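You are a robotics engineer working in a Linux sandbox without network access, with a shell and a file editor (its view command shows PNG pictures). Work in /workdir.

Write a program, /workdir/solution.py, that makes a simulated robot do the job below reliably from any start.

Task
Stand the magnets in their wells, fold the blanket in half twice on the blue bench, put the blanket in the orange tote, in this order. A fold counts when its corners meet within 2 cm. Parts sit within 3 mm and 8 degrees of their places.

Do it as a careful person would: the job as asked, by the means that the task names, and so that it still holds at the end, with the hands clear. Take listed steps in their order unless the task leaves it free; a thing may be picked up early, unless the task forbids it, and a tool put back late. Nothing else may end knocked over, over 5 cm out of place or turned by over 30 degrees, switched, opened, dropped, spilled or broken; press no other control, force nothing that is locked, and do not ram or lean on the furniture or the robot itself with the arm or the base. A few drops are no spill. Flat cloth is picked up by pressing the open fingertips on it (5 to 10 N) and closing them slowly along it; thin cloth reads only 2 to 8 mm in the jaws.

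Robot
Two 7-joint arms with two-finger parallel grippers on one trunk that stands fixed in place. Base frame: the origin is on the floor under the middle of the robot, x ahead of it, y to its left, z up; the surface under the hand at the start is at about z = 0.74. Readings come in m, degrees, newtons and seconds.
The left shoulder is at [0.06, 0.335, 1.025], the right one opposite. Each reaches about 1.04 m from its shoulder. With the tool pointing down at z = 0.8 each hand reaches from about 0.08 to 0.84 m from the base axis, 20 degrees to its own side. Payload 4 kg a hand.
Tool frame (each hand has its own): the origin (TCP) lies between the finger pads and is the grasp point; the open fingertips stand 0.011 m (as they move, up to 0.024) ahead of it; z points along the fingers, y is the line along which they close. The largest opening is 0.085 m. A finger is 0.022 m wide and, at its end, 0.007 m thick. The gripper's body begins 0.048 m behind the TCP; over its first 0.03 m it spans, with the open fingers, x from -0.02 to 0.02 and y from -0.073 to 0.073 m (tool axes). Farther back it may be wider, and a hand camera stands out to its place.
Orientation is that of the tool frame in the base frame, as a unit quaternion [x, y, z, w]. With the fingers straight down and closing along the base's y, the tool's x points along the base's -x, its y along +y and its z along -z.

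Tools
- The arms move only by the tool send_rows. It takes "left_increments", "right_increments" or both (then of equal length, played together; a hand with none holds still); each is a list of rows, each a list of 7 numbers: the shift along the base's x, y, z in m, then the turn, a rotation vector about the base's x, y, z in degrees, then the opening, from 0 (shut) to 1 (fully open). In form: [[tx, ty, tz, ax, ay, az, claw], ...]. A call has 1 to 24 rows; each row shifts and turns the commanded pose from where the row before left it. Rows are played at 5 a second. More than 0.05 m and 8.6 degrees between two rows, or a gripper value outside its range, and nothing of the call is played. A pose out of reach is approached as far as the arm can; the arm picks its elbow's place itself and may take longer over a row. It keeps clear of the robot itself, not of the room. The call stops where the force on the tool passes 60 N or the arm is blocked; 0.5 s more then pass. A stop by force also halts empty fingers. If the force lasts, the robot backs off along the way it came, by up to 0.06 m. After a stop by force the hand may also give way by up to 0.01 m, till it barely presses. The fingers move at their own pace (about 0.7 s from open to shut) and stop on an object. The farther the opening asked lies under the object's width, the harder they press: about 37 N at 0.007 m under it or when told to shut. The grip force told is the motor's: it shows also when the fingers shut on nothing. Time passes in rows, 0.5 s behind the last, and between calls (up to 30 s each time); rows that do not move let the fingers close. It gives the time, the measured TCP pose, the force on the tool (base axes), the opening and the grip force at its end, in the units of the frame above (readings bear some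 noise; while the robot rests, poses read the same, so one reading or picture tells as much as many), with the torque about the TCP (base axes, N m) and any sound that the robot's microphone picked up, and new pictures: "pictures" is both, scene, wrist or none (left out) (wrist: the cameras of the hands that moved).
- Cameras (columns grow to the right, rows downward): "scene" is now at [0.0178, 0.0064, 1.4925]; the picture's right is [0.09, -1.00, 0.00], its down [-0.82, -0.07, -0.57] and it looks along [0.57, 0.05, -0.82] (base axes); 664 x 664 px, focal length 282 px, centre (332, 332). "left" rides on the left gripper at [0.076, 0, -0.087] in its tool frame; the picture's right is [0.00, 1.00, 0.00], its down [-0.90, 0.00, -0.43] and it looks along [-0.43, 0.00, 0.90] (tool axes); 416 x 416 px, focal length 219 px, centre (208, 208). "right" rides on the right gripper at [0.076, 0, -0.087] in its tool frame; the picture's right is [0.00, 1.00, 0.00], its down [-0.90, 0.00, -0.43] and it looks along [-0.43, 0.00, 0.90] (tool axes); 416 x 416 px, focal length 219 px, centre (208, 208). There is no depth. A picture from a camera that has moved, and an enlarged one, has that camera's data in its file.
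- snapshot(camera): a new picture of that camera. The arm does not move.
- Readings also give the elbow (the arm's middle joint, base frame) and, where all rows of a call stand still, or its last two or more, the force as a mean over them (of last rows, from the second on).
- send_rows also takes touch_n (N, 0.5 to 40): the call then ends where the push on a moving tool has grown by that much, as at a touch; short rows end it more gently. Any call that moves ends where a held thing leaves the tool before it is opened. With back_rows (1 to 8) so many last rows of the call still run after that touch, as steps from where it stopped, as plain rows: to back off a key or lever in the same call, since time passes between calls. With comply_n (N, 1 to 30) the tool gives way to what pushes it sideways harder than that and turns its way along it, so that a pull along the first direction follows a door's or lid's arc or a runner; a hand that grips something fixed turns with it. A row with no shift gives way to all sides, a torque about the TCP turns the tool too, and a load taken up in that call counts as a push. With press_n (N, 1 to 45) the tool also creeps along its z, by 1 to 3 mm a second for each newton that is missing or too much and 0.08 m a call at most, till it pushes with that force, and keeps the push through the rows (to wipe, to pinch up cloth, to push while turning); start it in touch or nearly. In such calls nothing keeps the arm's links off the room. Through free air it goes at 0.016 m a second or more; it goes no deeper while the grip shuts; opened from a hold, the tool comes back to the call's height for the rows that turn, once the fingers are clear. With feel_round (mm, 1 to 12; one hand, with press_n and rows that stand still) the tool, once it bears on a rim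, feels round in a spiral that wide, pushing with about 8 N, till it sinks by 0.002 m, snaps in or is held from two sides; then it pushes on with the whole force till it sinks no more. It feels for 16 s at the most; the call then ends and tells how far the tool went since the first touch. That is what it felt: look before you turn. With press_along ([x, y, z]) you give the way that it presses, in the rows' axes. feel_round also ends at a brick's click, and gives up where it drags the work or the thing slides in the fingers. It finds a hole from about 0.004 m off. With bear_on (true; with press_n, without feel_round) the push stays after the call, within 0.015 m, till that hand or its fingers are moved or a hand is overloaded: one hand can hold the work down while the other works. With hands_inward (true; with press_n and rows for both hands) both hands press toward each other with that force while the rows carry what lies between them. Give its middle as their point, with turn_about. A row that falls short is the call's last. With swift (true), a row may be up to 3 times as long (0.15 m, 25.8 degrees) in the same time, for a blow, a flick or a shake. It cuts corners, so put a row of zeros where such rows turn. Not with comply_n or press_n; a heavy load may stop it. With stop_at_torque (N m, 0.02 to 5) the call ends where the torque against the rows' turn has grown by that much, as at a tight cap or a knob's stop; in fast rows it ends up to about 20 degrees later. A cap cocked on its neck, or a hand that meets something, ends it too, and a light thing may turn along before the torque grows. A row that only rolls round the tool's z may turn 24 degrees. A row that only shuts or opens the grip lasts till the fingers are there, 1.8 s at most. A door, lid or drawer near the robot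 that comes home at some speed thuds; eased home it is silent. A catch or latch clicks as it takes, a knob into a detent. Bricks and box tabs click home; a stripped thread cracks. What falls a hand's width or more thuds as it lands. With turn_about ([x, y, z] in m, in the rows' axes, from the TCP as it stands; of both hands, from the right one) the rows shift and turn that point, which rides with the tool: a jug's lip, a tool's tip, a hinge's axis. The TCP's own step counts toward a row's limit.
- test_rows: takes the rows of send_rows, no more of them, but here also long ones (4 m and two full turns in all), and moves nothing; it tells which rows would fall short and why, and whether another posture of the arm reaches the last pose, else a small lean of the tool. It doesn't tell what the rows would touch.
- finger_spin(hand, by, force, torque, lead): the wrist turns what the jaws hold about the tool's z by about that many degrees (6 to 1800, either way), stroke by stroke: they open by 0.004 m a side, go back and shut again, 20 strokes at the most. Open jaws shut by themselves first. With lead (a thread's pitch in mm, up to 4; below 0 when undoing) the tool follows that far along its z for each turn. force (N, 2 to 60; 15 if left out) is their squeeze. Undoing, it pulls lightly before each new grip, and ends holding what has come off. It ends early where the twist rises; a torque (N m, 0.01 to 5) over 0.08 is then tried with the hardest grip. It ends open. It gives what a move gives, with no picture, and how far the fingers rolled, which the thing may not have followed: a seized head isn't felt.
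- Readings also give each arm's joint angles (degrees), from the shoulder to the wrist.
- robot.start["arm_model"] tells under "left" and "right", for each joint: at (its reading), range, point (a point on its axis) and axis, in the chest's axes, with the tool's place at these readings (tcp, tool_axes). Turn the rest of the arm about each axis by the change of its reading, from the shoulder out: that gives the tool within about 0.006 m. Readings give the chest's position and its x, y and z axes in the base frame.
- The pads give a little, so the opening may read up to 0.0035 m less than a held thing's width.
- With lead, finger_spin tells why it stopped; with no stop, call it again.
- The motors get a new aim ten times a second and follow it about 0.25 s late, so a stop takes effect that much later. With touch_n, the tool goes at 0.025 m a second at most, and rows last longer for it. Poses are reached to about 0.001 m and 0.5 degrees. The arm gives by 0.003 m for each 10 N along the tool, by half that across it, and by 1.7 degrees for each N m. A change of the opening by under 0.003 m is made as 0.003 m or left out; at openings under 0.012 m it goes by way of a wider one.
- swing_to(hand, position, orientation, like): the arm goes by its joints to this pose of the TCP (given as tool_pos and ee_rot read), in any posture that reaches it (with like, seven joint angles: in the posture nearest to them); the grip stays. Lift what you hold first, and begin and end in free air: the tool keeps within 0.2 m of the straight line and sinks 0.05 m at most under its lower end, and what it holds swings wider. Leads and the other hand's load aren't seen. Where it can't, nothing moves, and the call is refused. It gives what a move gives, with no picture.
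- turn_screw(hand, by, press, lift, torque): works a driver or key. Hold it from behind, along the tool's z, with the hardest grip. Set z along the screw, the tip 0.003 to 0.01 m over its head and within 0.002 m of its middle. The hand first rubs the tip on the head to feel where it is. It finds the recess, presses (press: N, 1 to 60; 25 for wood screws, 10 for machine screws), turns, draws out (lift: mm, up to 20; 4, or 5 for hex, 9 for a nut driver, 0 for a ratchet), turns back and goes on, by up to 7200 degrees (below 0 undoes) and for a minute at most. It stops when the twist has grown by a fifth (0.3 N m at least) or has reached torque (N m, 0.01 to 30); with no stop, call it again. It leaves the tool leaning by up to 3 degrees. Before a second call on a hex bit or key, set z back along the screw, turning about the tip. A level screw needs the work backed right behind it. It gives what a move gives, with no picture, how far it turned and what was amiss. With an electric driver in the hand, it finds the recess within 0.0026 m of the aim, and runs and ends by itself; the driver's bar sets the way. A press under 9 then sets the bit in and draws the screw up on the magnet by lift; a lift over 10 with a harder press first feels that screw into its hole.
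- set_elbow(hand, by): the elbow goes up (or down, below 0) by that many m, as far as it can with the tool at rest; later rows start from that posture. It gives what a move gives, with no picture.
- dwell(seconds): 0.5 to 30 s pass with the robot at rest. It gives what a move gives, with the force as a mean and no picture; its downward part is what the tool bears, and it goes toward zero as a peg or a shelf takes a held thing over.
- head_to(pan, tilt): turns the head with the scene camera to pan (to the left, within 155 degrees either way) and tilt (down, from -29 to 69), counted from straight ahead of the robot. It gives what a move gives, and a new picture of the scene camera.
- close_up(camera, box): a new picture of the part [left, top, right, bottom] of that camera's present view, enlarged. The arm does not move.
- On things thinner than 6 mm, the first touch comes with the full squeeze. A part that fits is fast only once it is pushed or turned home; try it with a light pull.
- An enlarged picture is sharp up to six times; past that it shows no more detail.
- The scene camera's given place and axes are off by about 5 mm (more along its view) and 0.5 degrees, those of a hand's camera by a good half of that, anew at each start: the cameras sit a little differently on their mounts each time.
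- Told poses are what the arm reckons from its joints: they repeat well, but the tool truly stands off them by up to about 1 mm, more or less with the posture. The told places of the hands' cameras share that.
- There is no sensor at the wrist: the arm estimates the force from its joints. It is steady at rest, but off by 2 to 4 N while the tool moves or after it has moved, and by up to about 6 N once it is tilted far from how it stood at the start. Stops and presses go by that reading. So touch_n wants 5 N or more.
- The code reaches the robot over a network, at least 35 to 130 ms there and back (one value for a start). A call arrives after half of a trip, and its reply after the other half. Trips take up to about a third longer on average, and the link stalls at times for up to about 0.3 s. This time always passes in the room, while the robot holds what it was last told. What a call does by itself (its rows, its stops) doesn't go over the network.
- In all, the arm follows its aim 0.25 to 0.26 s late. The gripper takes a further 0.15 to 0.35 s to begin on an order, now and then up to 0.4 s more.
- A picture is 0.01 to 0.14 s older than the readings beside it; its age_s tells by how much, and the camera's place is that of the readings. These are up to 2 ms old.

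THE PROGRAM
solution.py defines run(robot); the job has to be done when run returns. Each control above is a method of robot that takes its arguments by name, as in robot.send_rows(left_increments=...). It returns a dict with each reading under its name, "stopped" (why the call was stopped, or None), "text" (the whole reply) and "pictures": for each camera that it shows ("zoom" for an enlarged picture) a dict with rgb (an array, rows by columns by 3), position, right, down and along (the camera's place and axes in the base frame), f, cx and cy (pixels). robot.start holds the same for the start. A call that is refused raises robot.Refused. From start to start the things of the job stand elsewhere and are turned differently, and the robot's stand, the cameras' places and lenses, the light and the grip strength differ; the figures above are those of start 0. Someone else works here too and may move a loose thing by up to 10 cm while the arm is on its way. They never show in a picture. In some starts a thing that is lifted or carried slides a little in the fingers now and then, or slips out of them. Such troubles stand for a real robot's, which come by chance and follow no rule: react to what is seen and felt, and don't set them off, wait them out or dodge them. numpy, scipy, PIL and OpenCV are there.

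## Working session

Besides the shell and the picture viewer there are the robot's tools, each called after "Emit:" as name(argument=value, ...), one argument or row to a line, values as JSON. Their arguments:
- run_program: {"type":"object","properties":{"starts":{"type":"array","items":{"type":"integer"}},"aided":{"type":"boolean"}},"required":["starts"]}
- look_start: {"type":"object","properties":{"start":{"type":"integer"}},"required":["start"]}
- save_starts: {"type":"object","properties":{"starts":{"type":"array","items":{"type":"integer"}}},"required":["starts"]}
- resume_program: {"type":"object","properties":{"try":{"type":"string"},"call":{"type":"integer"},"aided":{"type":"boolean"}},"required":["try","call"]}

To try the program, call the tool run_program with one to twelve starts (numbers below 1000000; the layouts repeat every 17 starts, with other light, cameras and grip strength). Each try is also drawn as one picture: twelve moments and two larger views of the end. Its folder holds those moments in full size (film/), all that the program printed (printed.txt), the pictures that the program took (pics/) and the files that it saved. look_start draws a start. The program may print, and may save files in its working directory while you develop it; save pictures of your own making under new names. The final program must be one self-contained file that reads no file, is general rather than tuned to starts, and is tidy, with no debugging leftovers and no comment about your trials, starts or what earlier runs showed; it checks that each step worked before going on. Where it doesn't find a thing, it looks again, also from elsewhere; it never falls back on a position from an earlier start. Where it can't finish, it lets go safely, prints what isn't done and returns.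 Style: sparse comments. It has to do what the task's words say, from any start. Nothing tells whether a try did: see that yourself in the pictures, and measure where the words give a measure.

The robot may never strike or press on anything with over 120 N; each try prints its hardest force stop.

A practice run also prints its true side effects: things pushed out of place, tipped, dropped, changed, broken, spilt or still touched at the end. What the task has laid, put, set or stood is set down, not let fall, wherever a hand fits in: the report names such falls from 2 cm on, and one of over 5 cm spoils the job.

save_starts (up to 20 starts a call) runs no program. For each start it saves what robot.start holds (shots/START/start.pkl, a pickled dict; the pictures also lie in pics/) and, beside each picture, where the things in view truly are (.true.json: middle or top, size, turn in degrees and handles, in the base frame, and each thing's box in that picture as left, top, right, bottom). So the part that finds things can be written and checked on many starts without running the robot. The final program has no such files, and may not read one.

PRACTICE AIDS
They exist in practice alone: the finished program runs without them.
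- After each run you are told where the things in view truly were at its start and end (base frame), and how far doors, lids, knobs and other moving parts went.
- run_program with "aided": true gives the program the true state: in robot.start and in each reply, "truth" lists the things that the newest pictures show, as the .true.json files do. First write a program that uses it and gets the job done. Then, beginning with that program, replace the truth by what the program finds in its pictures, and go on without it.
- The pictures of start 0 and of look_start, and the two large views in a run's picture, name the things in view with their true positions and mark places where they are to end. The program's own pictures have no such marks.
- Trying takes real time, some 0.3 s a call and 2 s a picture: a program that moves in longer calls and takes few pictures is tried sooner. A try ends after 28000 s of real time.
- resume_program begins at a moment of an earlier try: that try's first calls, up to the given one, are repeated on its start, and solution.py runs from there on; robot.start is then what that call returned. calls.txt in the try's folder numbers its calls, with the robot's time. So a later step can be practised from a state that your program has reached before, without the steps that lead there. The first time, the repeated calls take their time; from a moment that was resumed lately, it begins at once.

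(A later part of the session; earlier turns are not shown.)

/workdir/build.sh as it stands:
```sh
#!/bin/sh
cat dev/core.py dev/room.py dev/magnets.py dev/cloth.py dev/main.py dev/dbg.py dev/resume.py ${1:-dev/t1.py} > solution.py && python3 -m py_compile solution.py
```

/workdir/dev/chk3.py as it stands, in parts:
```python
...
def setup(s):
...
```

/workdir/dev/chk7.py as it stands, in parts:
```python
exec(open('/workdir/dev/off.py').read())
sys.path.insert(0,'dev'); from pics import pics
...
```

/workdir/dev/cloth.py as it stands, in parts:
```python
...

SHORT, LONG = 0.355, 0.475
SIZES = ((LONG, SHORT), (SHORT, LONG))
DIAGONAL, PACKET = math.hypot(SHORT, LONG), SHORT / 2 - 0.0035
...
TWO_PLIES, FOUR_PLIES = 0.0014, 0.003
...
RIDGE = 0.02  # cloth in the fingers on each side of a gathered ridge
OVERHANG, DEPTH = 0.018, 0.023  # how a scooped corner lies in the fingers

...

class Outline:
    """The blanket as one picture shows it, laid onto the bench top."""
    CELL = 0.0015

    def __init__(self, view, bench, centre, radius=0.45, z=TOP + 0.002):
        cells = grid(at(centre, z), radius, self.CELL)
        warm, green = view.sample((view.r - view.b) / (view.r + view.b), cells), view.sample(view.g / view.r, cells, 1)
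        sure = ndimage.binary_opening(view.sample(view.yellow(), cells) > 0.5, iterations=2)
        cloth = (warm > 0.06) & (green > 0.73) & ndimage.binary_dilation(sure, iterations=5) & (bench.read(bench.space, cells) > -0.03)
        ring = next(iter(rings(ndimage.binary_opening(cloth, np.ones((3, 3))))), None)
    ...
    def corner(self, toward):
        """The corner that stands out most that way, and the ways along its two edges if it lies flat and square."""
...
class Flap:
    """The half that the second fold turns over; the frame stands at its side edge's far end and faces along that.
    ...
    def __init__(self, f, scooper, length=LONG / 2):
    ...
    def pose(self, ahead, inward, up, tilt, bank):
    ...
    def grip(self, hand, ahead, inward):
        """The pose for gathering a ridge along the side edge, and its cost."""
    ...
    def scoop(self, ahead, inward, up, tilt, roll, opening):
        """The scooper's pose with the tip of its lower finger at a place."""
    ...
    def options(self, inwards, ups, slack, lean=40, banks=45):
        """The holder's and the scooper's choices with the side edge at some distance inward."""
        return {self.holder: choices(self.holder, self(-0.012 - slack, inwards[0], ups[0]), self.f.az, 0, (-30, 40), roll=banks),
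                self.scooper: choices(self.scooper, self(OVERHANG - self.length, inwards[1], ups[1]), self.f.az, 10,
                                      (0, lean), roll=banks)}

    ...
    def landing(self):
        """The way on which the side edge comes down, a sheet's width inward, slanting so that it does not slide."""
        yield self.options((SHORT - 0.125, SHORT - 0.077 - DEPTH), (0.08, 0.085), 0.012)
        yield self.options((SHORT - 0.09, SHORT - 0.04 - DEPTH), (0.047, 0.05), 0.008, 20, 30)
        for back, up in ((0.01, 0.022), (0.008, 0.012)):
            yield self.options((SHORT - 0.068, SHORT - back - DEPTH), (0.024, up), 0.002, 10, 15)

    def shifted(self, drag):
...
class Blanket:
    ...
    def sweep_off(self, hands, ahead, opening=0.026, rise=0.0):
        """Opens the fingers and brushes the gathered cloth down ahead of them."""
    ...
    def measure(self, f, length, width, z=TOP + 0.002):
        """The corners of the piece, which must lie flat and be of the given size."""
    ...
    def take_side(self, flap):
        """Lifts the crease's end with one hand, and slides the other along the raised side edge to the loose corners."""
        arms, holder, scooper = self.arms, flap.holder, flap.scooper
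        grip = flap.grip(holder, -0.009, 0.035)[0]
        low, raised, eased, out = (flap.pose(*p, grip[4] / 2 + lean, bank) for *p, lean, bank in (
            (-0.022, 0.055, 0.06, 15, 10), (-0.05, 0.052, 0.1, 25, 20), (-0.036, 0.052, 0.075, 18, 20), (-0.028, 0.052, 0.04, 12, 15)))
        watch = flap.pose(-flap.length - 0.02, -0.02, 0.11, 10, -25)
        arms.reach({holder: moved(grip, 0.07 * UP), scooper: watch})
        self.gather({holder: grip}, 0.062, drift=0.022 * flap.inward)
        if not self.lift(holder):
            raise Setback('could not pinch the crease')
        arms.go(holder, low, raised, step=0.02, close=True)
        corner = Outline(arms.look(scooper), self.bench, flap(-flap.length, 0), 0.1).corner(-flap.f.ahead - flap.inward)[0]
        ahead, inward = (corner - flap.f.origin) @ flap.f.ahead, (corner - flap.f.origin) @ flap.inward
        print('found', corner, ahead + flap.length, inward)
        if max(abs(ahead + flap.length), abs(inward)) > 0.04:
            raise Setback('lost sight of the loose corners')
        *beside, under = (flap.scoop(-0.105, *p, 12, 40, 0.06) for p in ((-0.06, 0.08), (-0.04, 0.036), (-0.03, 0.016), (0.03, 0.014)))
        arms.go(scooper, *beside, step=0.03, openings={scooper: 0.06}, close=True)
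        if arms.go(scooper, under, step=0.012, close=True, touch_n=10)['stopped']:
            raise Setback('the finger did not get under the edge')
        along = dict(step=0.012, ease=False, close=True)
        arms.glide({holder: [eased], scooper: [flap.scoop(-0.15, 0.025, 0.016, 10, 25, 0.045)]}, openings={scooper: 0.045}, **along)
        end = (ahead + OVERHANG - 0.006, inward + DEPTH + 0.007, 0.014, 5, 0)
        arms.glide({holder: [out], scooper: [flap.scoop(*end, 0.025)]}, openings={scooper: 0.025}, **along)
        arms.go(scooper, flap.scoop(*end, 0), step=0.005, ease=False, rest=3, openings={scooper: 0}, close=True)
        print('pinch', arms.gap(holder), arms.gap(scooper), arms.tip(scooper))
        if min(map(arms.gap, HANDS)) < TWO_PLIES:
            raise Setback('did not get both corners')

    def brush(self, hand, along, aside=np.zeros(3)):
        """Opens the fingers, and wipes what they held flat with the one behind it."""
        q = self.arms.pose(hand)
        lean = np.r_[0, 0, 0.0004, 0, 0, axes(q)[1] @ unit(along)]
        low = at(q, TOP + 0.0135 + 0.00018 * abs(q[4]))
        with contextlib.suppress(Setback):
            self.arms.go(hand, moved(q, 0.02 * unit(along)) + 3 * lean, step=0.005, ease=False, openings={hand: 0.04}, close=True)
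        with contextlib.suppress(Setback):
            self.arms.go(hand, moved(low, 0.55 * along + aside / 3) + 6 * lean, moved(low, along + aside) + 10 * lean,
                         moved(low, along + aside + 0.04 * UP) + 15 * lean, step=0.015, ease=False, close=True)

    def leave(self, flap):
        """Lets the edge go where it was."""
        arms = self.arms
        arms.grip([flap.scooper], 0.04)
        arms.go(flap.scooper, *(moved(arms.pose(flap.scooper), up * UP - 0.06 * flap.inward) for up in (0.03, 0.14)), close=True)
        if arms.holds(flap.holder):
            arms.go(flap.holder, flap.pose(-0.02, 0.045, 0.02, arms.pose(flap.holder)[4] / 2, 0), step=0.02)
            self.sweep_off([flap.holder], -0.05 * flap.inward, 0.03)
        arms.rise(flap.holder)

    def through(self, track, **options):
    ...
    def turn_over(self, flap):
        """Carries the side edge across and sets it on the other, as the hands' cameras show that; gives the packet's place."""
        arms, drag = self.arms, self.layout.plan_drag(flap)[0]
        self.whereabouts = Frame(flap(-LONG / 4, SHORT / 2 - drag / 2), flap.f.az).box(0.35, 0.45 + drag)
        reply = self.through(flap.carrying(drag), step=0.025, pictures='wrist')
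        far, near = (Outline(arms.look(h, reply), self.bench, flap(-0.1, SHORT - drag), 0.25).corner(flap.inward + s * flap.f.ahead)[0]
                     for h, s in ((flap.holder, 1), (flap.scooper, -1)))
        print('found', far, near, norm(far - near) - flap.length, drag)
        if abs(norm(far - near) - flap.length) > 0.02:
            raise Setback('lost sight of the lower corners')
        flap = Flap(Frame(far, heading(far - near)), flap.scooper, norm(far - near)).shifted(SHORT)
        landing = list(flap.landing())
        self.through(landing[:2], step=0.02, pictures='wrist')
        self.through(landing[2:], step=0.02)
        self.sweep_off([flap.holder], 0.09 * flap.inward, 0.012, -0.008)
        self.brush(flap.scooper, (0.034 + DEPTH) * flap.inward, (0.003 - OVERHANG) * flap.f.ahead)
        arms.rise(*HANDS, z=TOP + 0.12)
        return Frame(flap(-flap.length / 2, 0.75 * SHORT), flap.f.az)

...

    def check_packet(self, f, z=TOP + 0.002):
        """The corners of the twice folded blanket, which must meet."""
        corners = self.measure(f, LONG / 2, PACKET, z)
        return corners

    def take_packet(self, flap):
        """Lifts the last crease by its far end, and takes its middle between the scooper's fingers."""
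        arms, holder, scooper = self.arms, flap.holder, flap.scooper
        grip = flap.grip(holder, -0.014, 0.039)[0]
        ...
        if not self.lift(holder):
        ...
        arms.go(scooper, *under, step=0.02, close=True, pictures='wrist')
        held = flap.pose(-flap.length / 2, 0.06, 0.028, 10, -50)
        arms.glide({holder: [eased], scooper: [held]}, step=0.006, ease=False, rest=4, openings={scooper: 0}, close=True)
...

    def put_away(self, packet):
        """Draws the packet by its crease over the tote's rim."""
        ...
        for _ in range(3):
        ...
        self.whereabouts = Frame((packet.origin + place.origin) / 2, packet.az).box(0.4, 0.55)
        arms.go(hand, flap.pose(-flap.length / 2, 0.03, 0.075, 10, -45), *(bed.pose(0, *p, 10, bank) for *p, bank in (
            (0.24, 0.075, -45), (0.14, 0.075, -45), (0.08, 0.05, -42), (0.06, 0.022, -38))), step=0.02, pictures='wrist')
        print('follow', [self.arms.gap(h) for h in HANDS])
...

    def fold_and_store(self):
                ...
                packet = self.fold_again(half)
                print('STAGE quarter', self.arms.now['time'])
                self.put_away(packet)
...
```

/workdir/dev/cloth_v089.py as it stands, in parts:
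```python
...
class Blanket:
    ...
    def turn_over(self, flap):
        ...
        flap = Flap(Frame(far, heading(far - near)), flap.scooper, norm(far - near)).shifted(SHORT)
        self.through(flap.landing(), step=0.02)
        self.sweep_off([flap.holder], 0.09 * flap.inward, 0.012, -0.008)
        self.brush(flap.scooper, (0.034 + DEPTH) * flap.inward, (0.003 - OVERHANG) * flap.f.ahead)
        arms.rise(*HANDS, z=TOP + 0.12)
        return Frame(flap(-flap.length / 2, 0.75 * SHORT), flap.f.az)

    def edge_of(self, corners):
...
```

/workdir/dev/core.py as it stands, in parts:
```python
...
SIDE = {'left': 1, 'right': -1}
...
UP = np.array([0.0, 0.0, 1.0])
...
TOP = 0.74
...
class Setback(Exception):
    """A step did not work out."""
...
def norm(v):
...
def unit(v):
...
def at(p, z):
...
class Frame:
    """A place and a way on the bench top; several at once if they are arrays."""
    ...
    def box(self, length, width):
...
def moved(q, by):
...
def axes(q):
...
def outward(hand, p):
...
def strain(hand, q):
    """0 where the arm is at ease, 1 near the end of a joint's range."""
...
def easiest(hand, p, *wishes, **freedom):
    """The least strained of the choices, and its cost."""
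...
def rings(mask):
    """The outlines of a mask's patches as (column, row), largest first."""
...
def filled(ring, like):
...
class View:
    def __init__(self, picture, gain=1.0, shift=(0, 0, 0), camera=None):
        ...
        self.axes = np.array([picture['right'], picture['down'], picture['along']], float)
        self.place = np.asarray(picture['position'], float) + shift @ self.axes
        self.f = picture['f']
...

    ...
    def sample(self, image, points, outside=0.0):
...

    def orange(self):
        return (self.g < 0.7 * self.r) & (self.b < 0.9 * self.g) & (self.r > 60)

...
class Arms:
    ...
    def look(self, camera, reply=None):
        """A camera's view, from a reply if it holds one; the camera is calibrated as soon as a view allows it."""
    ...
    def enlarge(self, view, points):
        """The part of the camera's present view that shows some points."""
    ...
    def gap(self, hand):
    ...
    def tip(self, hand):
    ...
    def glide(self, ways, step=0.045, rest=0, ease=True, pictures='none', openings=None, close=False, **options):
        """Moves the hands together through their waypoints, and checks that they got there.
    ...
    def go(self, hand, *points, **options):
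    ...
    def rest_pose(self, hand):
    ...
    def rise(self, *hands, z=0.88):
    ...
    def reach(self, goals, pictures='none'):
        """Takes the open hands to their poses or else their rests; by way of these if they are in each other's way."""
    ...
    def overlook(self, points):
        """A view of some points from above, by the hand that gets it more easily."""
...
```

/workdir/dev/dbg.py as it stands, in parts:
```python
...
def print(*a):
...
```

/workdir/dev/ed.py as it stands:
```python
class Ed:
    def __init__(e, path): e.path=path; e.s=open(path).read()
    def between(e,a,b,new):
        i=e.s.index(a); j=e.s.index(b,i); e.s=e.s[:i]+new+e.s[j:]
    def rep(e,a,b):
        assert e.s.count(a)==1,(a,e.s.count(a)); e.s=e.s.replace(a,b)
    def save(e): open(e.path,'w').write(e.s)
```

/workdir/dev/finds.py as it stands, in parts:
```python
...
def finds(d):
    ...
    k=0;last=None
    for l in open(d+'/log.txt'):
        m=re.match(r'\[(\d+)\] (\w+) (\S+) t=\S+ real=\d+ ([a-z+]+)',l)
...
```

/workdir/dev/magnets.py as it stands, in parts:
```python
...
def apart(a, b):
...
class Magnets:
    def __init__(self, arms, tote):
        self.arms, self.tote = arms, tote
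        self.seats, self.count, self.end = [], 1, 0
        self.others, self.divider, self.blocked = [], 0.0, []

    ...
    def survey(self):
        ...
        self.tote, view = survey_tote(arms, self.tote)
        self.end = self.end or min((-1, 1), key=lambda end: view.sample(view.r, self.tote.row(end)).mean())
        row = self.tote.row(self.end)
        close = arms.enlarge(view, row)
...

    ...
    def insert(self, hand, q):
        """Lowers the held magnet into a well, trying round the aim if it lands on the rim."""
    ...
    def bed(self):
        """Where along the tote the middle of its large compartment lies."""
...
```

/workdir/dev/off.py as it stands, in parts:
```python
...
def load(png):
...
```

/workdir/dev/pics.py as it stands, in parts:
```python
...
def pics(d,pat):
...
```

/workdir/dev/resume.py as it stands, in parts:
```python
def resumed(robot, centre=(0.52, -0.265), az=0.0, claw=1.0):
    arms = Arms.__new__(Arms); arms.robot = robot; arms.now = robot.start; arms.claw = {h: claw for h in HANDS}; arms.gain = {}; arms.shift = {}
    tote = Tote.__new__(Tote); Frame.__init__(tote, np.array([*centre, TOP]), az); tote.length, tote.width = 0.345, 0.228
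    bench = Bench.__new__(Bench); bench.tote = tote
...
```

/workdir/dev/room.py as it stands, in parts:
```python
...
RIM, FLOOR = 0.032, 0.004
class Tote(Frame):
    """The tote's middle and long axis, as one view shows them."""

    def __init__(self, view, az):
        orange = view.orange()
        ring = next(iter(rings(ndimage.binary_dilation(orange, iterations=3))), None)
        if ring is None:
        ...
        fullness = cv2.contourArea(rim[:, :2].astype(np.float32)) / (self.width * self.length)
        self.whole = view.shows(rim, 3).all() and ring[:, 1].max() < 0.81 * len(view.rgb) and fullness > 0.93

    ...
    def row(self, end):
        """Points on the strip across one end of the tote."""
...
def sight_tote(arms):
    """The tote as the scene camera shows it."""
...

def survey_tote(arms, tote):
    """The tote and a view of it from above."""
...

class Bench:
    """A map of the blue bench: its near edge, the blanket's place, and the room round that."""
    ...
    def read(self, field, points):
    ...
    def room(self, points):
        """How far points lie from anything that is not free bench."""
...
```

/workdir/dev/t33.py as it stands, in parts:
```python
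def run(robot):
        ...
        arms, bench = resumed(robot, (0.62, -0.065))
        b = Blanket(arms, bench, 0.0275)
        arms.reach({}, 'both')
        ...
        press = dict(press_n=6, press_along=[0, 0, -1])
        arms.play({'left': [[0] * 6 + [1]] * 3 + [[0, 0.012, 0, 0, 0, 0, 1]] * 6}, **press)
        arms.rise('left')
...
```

```bash
cd /workdir; cp dev/cloth.py dev/cloth_v090.py; cp dev/room.py dev/room_v090.py; cp dev/magnets.py dev/magnets_v090.py
cat > /tmp/e.py <<'E'
exec(open('dev/ed.py').read())
e=Ed('dev/cloth.py')
e.rep("OVERHANG, DEPTH = 0.018, 0.023","OVERHANG, DEPTH = 0.02, 0.023")
e.rep("self(-0.012 - slack, inwards[0], ups[0])","self(-0.008 - slack, inwards[0], ups[0])")
e.rep("SHORT - 0.077 - DEPTH), (0.08, 0.085), 0.012)","SHORT - 0.069 - DEPTH), (0.08, 0.085), 0.012)")
e.rep("SHORT - 0.04 - DEPTH), (0.047, 0.05)","SHORT - 0.032 - DEPTH), (0.047, 0.05)")
e.rep("((0.01, 0.022), (0.008, 0.012))","((0.006, 0.022), (0.004, 0.012))")
e.rep("end = (ahead + OVERHANG - 0.006, inward","end = (ahead + 0.003, inward")
e.between("    def brush(self","    def leave(self",'''    def smooth(self, flap):
        """Opens the scooper, and runs the finger that was under the edge along that, so that it falls outward."""
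        arms, hand = self.arms, flap.scooper
        q, path = arms.pose(hand), []
        for ahead, inward, up in ((OVERHANG - flap.length, 0.03, 0), (0.05 - flap.length, 0.03, 0), (-0.11, 0.026, 0),
                                  (-0.035, 0.024, 0), (-0.025, 0.035, 0.05)):
            p = easiest(hand, flap(ahead, SHORT - DEPTH + inward, 0.012 + up), flap.f.az, 20, (0, 40), roll=30)[0]
            path.append(moved(p, (0.00018 * abs(p[4]) + 0.0004 * abs(p[5])) * UP))
        print('smooth', [(p[4], p[5], round(float(strain(hand, p)), 1)) for p in path])
        with contextlib.suppress(Setback):
            arms.go(hand, moved(q, 0.002 * UP - 0.02 * flap.sense * axes(q)[1]), step=0.005, ease=False, openings={hand: 0.04})
        with contextlib.suppress(Setback):
            arms.go(hand, *path, step=0.018, ease=False)

''')
e.between("        landing = list(flap.landing())","        return Frame(flap(-flap.length / 2, 0.75",'''        self.through(flap.landing(), step=0.02)
        self.sweep_off([flap.holder], 0.09 * flap.inward, 0.012, -0.008)
        arms.go(flap.holder, arms.rest_pose(flap.holder), close=True)
        self.smooth(flap)
        arms.rise(flap.scooper, z=TOP + 0.12)
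''')
e.between("        held = flap.pose(-flap.length / 2, 0.06, 0.028","    def put_away(",'''        middle = (-flap.length / 2, 0.06, 0.026, 10, 0)
        slowly = dict(step=0.006, ease=False, close=True)
        if VAR['grip'] == 'regrip':
            arms.glide({holder: [eased], scooper: [flap.scoop(*middle, 0)]}, rest=4, openings={scooper: 0}, **slowly)
            arms.grip([holder], 0.06)
            arms.go(holder, moved(eased, 0.1 * UP), arms.rest_pose(holder), close=True)
            arms.go(scooper, flap.scoop(*middle, 0.045), rest=2, openings={scooper: 0.045}, pictures='wrist', **slowly)
        else:
            arms.glide({holder: [eased], scooper: [flap.scoop(*middle, 0.045)]}, openings={scooper: 0.045}, **slowly)
            arms.grip([holder], 0.06)
            arms.go(holder, moved(eased, 0.1 * UP), arms.rest_pose(holder), close=True)
            arms.look(scooper)
        arms.go(scooper, flap.scoop(*middle, 0), rest=4, openings={scooper: 0}, **slowly)
        print('pinch', arms.gap(holder), arms.gap(scooper), arms.tip(scooper))
        if arms.gap(scooper) < FOUR_PLIES:
            raise Setback('could not take up the folded blanket')

''')
e.rep('''flap.pose(-flap.length / 2, 0.03, 0.075, 10, -45), *(bed.pose(0, *p, 10, bank) for *p, bank in (
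            (0.24, 0.075, -45), (0.14, 0.075, -45),''','''flap.pose(-flap.length / 2, 0.03, 0.085, 10, -50), *(bed.pose(0, *p, 10, bank) for *p, bank in (
            (0.24, 0.09, -50), (0.15, 0.085, -50),''')
e.rep("SHORT, LONG = 0.355, 0.475\n","VAR = {'grip': 'regrip'}\nSHORT, LONG = 0.355, 0.475\n")
e.rep('''class Outline:
    """The blanket as''','''def stagger(view, corner, ways):
    """How far the plies' corners lie apart at a corner of a packet, whose edges run the given ways from there.

    A fine shade runs along each ply's edge, so the top ply is the widest patch without one.
    """
    cell = 0.0005
    ticks = np.arange(-0.035, 0.085, cell)
    cells = corner + ticks[:, None, None] * ways[0] + ticks[:, None] * ways[1]
    cloth = ndimage.binary_opening(view.sample(view.cloth(), cells) > 0.5, np.ones((5, 5)))
    if cloth.mean() < 0.15:
        raise Setback('a corner of the blanket is not where it should be')
    cloth = filled(rings(cloth)[0], cloth)
    light = view.sample(np.log(view.r + view.g), cells)
    top = ndimage.binary_erosion(cloth, np.ones((5, 5)))
    for order in np.eye(2, dtype=int):
        slope = abs(ndimage.gaussian_filter(light, 4 - 3 * order, order))
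        top &= slope < max(7 * np.median(slope[cloth]), 0.005)
    top = ndimage.binary_erosion(top, np.ones((13, 13)))
    if not top.any():
        return 1.0
    top = ndimage.binary_dilation(filled(rings(top)[0], top), np.ones((18, 18)))
    DBG.append((view.sample(view.g, cells), cloth, top))
    tips = [np.argwhere(mask)[(np.argwhere(mask) @ toward).argmin()] for mask, toward in ((top, (1, 1)), (cloth, (1, 0.35)), (cloth, (0.35, 1)))]
    print('tips', [((t - 70) / 2).tolist() for t in tips])
    return cell * max(norm(a - b) for a, b in itertools.combinations(tips, 2))


DBG = []


class Outline:
    """The blanket as''')
e.save()
e=Ed('dev/core.py')
e.rep("    def orange(self):","    def cloth(self):\n        return (self.r > 1.13 * self.b) & (self.g > 0.73 * self.r)\n\n    def orange(self):")
e.save()
E
python3 /tmp/e.py
cat > dev/chk9.py <<'E'
exec(open('/workdir/dev/off.py').read())
import re
sys.path.insert(0,'dev')
out=[]
for s in (86,87,88,91,92,100):
    d='runs/090_start%d'%s; log=open(d+'/log.txt').read()
    gains={m[1]:np.array(m[2].split(),float) for m in re.finditer(r'## shift (\w+) .*\[([^\]]*)\]\n',log)}
    from pics import pics
    zs=pics(d,'check_packet')
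    sizes=[(m[1],m[2]) for m in re.finditer(r'## size \[[^\]]*\] \[[^\]]*\] \[[^\]]*\] \[([^\]]*)\]\n## +TRUE (.*)',log[log.index('STAGE quarter'):])]
    for k,(c,t) in enumerate(sizes):
        c=np.c_[np.array(c.split(),float).reshape(4,2),np.full(4,TOP+0.005+0.004*k)]
        for f,(i,j,l) in zip(zs[2*k:2*k+2],((1,0,3),(0,1,2))):
            p=load(f); n=int(f.split('/')[-1][:3])
            cam=[x for x in sorted(glob.glob(d+'/pics/*_[lr]*.png')) if int(x.split('/')[-1][:3])<n and np.allclose(load(x)['position'],p['position'],atol=1e-3)][-1].split('_')[-1][:-4]
            v=View(p,gains[cam])
            try:
                r=stagger(v,c[i],(unit(c[j]-c[i]),unit(c[l]-c[i]))); print(s,k,cam,'near' if i else 'far',round(1000*r),t if i else '')
                g,cl,top=DBG[-1]; im=np.repeat(g[...,None],3,2).astype(np.uint8).copy()
                cv2.drawContours(im,[rings(cl)[0]],-1,(255,0,0),1); cv2.drawContours(im,[rings(top)[0]],-1,(0,0,255),1)
                cv2.putText(im,f'{s} {k} {round(1000*r)}',(5,15),0,0.5,(0,255,0)); out.append(im)
            except Setback as e: print(s,k,e)
while len(out)%6: out.append(out[0]*0)
cv2.imwrite('v/a.png',np.vstack([np.hstack(out[i:i+6]) for i in range(0,len(out),6)]))
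E
python3 dev/chk9.py
```

```text
tips [[1.5, 21.0], [1.0, 21.5], [11.5, 1.5]]
86 0 right near 23 [12, 5, 37, 24, 18, 31] [[-6, 4, 0], [6, 5, -4], [11, 8, -5], [-12, -18, 9]] top 0.762
tips [[19.5, 1.5], [-3.0, 8.5], [-3.0, 8.5]]
86 0 right far 24 
tips [[-1.5, 12.0], [-2.0, 6.5], [-2.0, 6.5]]
87 0 left near 6 [26, 8, 17, 2, 18, 24] [[7, 1, -9], [-9, -4, 11], [-4, 1, 6], [7, 2, -7]] top 0.763
tips [[-2.5, 23.5], [-3.5, 22.5], [48.0, 0.5]]
87 0 left far 56 
tips [[5.0, 13.0], [5.5, 12.0], [9.5, 2.0]]
87 1 right near 12 [15, 11, 6, 2, 8, 14] [[5, 2, -3], [-6, -8, 3], [-2, 3, 2], [4, 3, -1]] top 0.764
tips [[9.0, 3.0], [1.0, 6.5], [7.5, 2.5]]
87 1 right far 9 
tips [[-1.5, -5.0], [-4.0, -10.0], [-4.0, -10.0]]
88 0 left near 6 [34, 4, 21, 29, 32, 25] [[15, -2, 18], [-3, -6, -12], [-3, -2, -10], [-10, 11, 6]] top 0.776
tips [[-1.5, 0.5], [-1.5, 1.5], [-1.0, 1.0]]
88 0 left far 1 
tips [[-8.5, 51.0], [-4.0, 30.0], [-4.0, 30.0]]
91 0 left near 21 [85, 84, 10, 5, 13, 80] [[423, 359, 1], [405, 277, 16], [428, 358, 14], [423, 355, 5]] top 0.777
tips [[44.5, 5.0], [2.5, 1.5], [3.0, 1.0]]
91 0 left far 42 
tips [[3.5, 6.5], [-0.5, -0.5], [-0.5, -0.5]]
91 1 right near 8 [96, 86, 11, 10, 18, 86] [[545, 23, 6], [550, -72, 22], [558, 14, 15], [548, 14, 10]] top 0.78
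tips [[6.0, 48.0], [-0.5, 0.0], [-0.5, 0.0]]
91 1 right far 48 
tips [[0.0, 17.0], [0.5, 17.5], [8.0, -3.0]]
92 0 right near 22 [17, 20, 11, 6, 9, 11] [[5, 3, -3], [-7, -10, 0], [3, 7, 5], [0, -1, -3]] top 0.766
tips [[12.5, -0.5], [0.5, 4.0], [12.0, -2.0]]
92 0 right far 13 
tips [[-3.0, 4.5], [-3.0, 5.0], [2.0, -4.5]]
100 0 right near 11 [22, 10, 13, 4, 13, 19] [[8, 6, -2], [-10, -9, 3], [-6, 2, 1], [8, 2, 0]] top 0.759
tips [[15.5, -4.0], [-0.5, 6.0], [14.5, -4.5]]
100 0 right far 19 
tips [[0.0, 36.5], [0.0, 36.5], [16.0, -3.5]]
100 1 right near 43 [42, 12, 18, 12, 30, 30] [[5, 21, -3], [-6, -20, 2], [-1, -9, 0], [3, 9, -1]] top 0.772
tips [[4.0, 20.0], [-4.5, -2.5], [-4.5, -2.5]]
100 1 right far 24 
```

View /workdir/v/a.png

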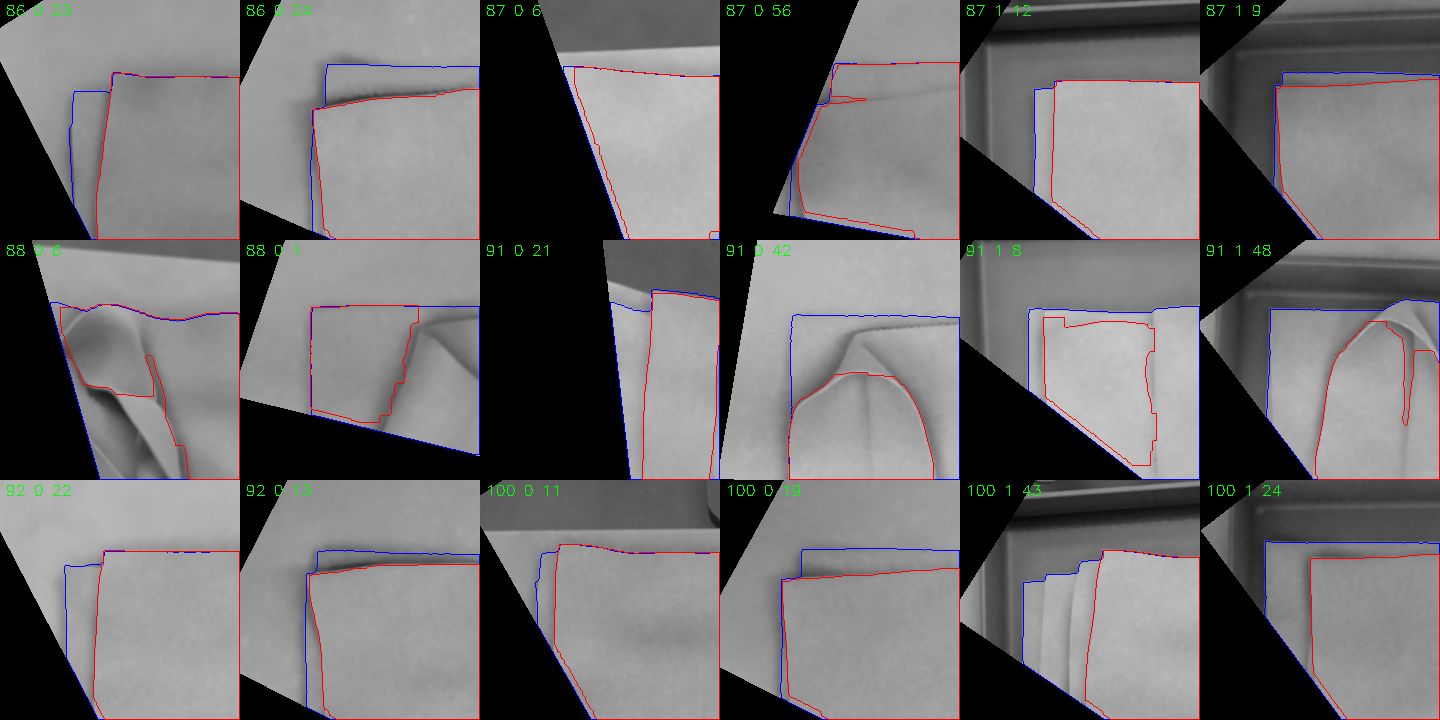

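```bash
cd /workdir; cat > /tmp/e.py <<'E'
exec(open('dev/ed.py').read())
e=Ed('dev/cloth.py')
e.between("def stagger(view","DBG = []",'''def stagger(view, corner, ways):
    """How far the plies' corners lie apart along each of the two edges that run the given ways from a packet's corner.

    A fine shade runs along each ply's edge; the top ply is the patch that none of these cuts off from the middle.
    """
    cell = 0.0005
    ticks = np.arange(-0.03, 0.1, cell)
    cells = corner + ticks[:, None, None] * ways[0] + ticks[:, None] * ways[1]
    cloth = ndimage.binary_opening(view.sample(view.cloth(), cells) > 0.5, np.ones((5, 5)))
    if cloth.mean() < 0.2:
        raise Setback('a corner of the blanket is not where it should be')
    cloth = filled(rings(cloth)[0], cloth)
    light = view.sample(np.log(view.r + view.g), cells)
    light = np.where(cloth, light, light[tuple(ndimage.distance_transform_edt(~ndimage.binary_erosion(
        cloth, iterations=3, border_value=1), return_distances=False, return_indices=True))])
    light -= ndimage.gaussian_filter(light, 5)
    top = ndimage.binary_erosion(cloth, np.ones((7, 7)))
    for order in np.eye(2, dtype=int):
        slope = abs(ndimage.gaussian_filter(light, 5 - 4 * order, order))
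        top &= slope < max(6.5 * np.median(slope[cloth]), 0.0025)
    patches = [filled(ring, top) for ring in rings(ndimage.binary_erosion(top, np.ones((13, 13))))[:4]]
    top = max(patches, key=lambda patch: patch[-110:, -110:].sum(), default=top)
    top = ndimage.binary_dilation(top, np.ones((19, 19)))
    if not top.any():
        raise Setback('the blanket does not lie smoothly')
    DBG.append((view.sample(view.g, cells), cloth, top))
    tips = [min(rings(mask)[0], key=lambda p: p @ toward) for mask, toward in ((top, (1, 1)), (cloth, (1, 0.3)), (cloth, (0.3, 1)))]
    print('tips', [((t[::-1] - 60) / 2).tolist() for t in tips])
    return cell * np.ptp(tips, axis=0)[::-1]


''')
e.between("    def check_packet(self","    def take_packet(",'''    def check_packet(self, f, z=TOP + 0.005):
        """The corners of the twice folded blanket, and how far its own four lie apart."""
        corners = self.measure(f, LONG / 2, PACKET, z)
        crease, loose = corners[::SIDE[self.layout.scooper]]
        staggers = []
        for tip, other, inner in zip(loose, loose[::-1], crease):
            tip, ways = at(tip, z), (unit(other - tip), unit(inner - tip))
            view = self.arms.overlook(Frame(tip + 0.01 * sum(ways), f.az).box(0.09, 0.09))
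            staggers.append(stagger(self.arms.enlarge(view, Frame(tip + 0.035 * sum(ways), f.az).box(0.13, 0.13)), tip, ways))
        far, near = staggers
        overshoot = 2 * (norm(loose[1] - crease[1]) - PACKET - 0.004)
        print('found', 'stagger far', 1000 * far, 'near', 1000 * near, 'overshoot', 1000 * overshoot)
        return corners

''')
e.save()
e=Ed('dev/room.py')
e.rep('''    def __init__(self, view, az):
        orange''','''    def __init__(self, view, az):
        self.end = 0
        orange''')
e.rep("fullness > 0.93","fullness > 0.9")
e.between("def survey_tote(","class Bench",'''def survey_tote(arms, known):
    """The tote and a view of it from above. The rim by the wells may not show, so a known length counts from the other end."""
    tote = known
    for margin in (0.07, 0.12, 0.18, 0.12):
        view = arms.overlook(tote.shifted(0, RIM).box(known.length + margin, known.width + margin))
        try:
            tote = Tote(view, known.az)
        except Setback:
            arms.reach({})
            tote = sight_tote(arms)
            continue
        print('tote', tote.origin, tote.az, tote.length, tote.width, tote.whole)
        if tote.whole and not known.end:
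            tote.end = min((-1, 1), key=lambda end: view.sample(view.r, tote.row(end)).mean())
            return tote, view
        if tote.whole and abs(tote.width - known.width) < 0.01 and tote.length > known.length - 0.06:
            tote.origin = tote(known.end * (known.length - tote.length) / 2)
            tote.length, tote.end = known.length, known.end
            return tote, view
    raise Setback('got no clear view of the tote')


''')
e.save()
e=Ed('dev/magnets.py')
e.rep("        self.end = self.end or min((-1, 1), key=lambda end: view.sample(view.r, self.tote.row(end)).mean())\n        row = self.tote.row(self.end)","        row = self.tote.row(self.tote.end)")
e.rep("self.seats, self.count, self.end = [], 1, 0","self.seats, self.count = [], 1")
e.save()
e=Ed('dev/resume.py')
e.rep("tote.length, tote.width = 0.345, 0.228","tote.length, tote.width, tote.end = 0.345, 0.228, -1")
e.save()
E
python3 /tmp/e.py; grep -h "^## tote" runs/090_*/log.txt | awk '{print $(NF-2), $(NF-1), $NF}' | awk '{printf "%.3f %.3f %s\n",$1,$2,$3}' | sort | uniq -c | sort -k2 | awk '{printf "%s; ", $0}' | tr -s ' '
sed -i 's/^        b = Blanket(arms, bench, 0.0275)/        b = Blanket(arms, bench, 0.0275)\n        import random; rnd = random.Random(_time.time_ns()); VAR["grip"] = rnd.choice(["regrip", "late"]); push = rnd.choice([4, 6, 8]); print("VAR", VAR, push, _time.ctime())/; s/0, 0, 0, 0, 1\]\] \* 6}/0, 0, 0, 0, 1]] * push}/' dev/t33.py; sed -i '/zoom(robot/d; /^        f = b.fold_again/{n;d}' dev/t33.py; cat dev/t33.py
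cat > /tmp/z.py <<'E'
exec(open('/workdir/dev/chk3.py').read().split("if __name__")[0])
for s,y in ((2,0.35),(3,0.26),(1,0.15),(7,-0.04)):
    arms,bench=setup(s); x=bench.front.origin[0]+0.27
    flap=Flap(Frame(np.array([x,y-SHORT,TOP]),0.),'right')
    print(s,[(p[4],p[5],round(float(strain('right',p)),1)) for p in (easiest('right', flap(a, SHORT - DEPTH + 0.03, 0.012), 0, 20, (0, 40), roll=30)[0] for a in (-0.217,-0.187,-0.11,-0.035))])
E
python3 /tmp/z.py; ./build.sh dev/t33.py
```

```text
 1 0.308 0.227 True; 1 0.340 0.225 True; 1 0.341 0.228 False; 1 0.342 0.226 True; 1 0.342 0.228 False; 1 0.343 0.227 True; 3 0.344 0.228 True; 1 0.345 0.227 True; 4 0.345 0.228 True; 3 0.345 0.229 True; 1 0.345 0.230 True; 16 0.346 0.228 True; 33 0.346 0.229 True; 4 0.346 0.230 True; 1 0.347 0.228 True; 22 0.347 0.229 True; 8 0.347 0.230 True; 1 0.348 0.229 True; 1 0.348 0.231 True; 1 0.350 0.231 True; 
def run(robot):
    robot = Spy(robot)
    try:
        arms, bench = resumed(robot, (0.62, -0.065))
        b = Blanket(arms, bench, 0.0275)
        import random; rnd = random.Random(_time.time_ns()); VAR["grip"] = rnd.choice(["regrip", "late"]); push = rnd.choice([4, 6, 8]); print("VAR", VAR, push, _time.ctime())
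        arms.reach({}, 'both')
        q = pose([0.555, 0.44, TOP], -90, 0)
        arms.reach({'left': moved(q, 0.05 * UP)})
        arms.go('left', moved(q, -0.008 * UP))
        press = dict(press_n=6, press_along=[0, 0, -1])
        arms.play({'left': [[0] * 6 + [1]] * 3 + [[0, 0.012, 0, 0, 0, 0, 1]] * push}, **press)
        arms.rise('left')
        arms.reach({}, 'both')
        mid = robot.corners().mean(0) + [0.115, 0, 0]
        f = b.fold_again(Frame(at(mid, TOP), 0.0))
        state(robot, arms, 'RES fold2', f)
        b.put_away(f)
        arms.reach({}, 'both')
        state(robot, arms, 'RES tote', f)
    except Exception:
        print(_tb.format_exc())
2 [(30.0, -15.0, 0.1), (40.0, -15.0, 0.1), (30.0, -30.0, 0.0), (40.0, -30.0, 0.3)]
3 [(30.0, 0.0, 0.0), (40.0, 0.0, 0.0), (30.0, -15.0, 0.0), (40.0, -15.0, 0.1)]
1 [(20.0, 0.0, 0.0), (20.0, 0.0, 0.0), (20.0, 0.0, 0.0), (20.0, 0.0, 0.0)]
7 [(10.0, 0.0, 0.0), (10.0, 0.0, 0.0), (10.0, 0.0, 0.0), (20.0, 0.0, 0.0)]
```

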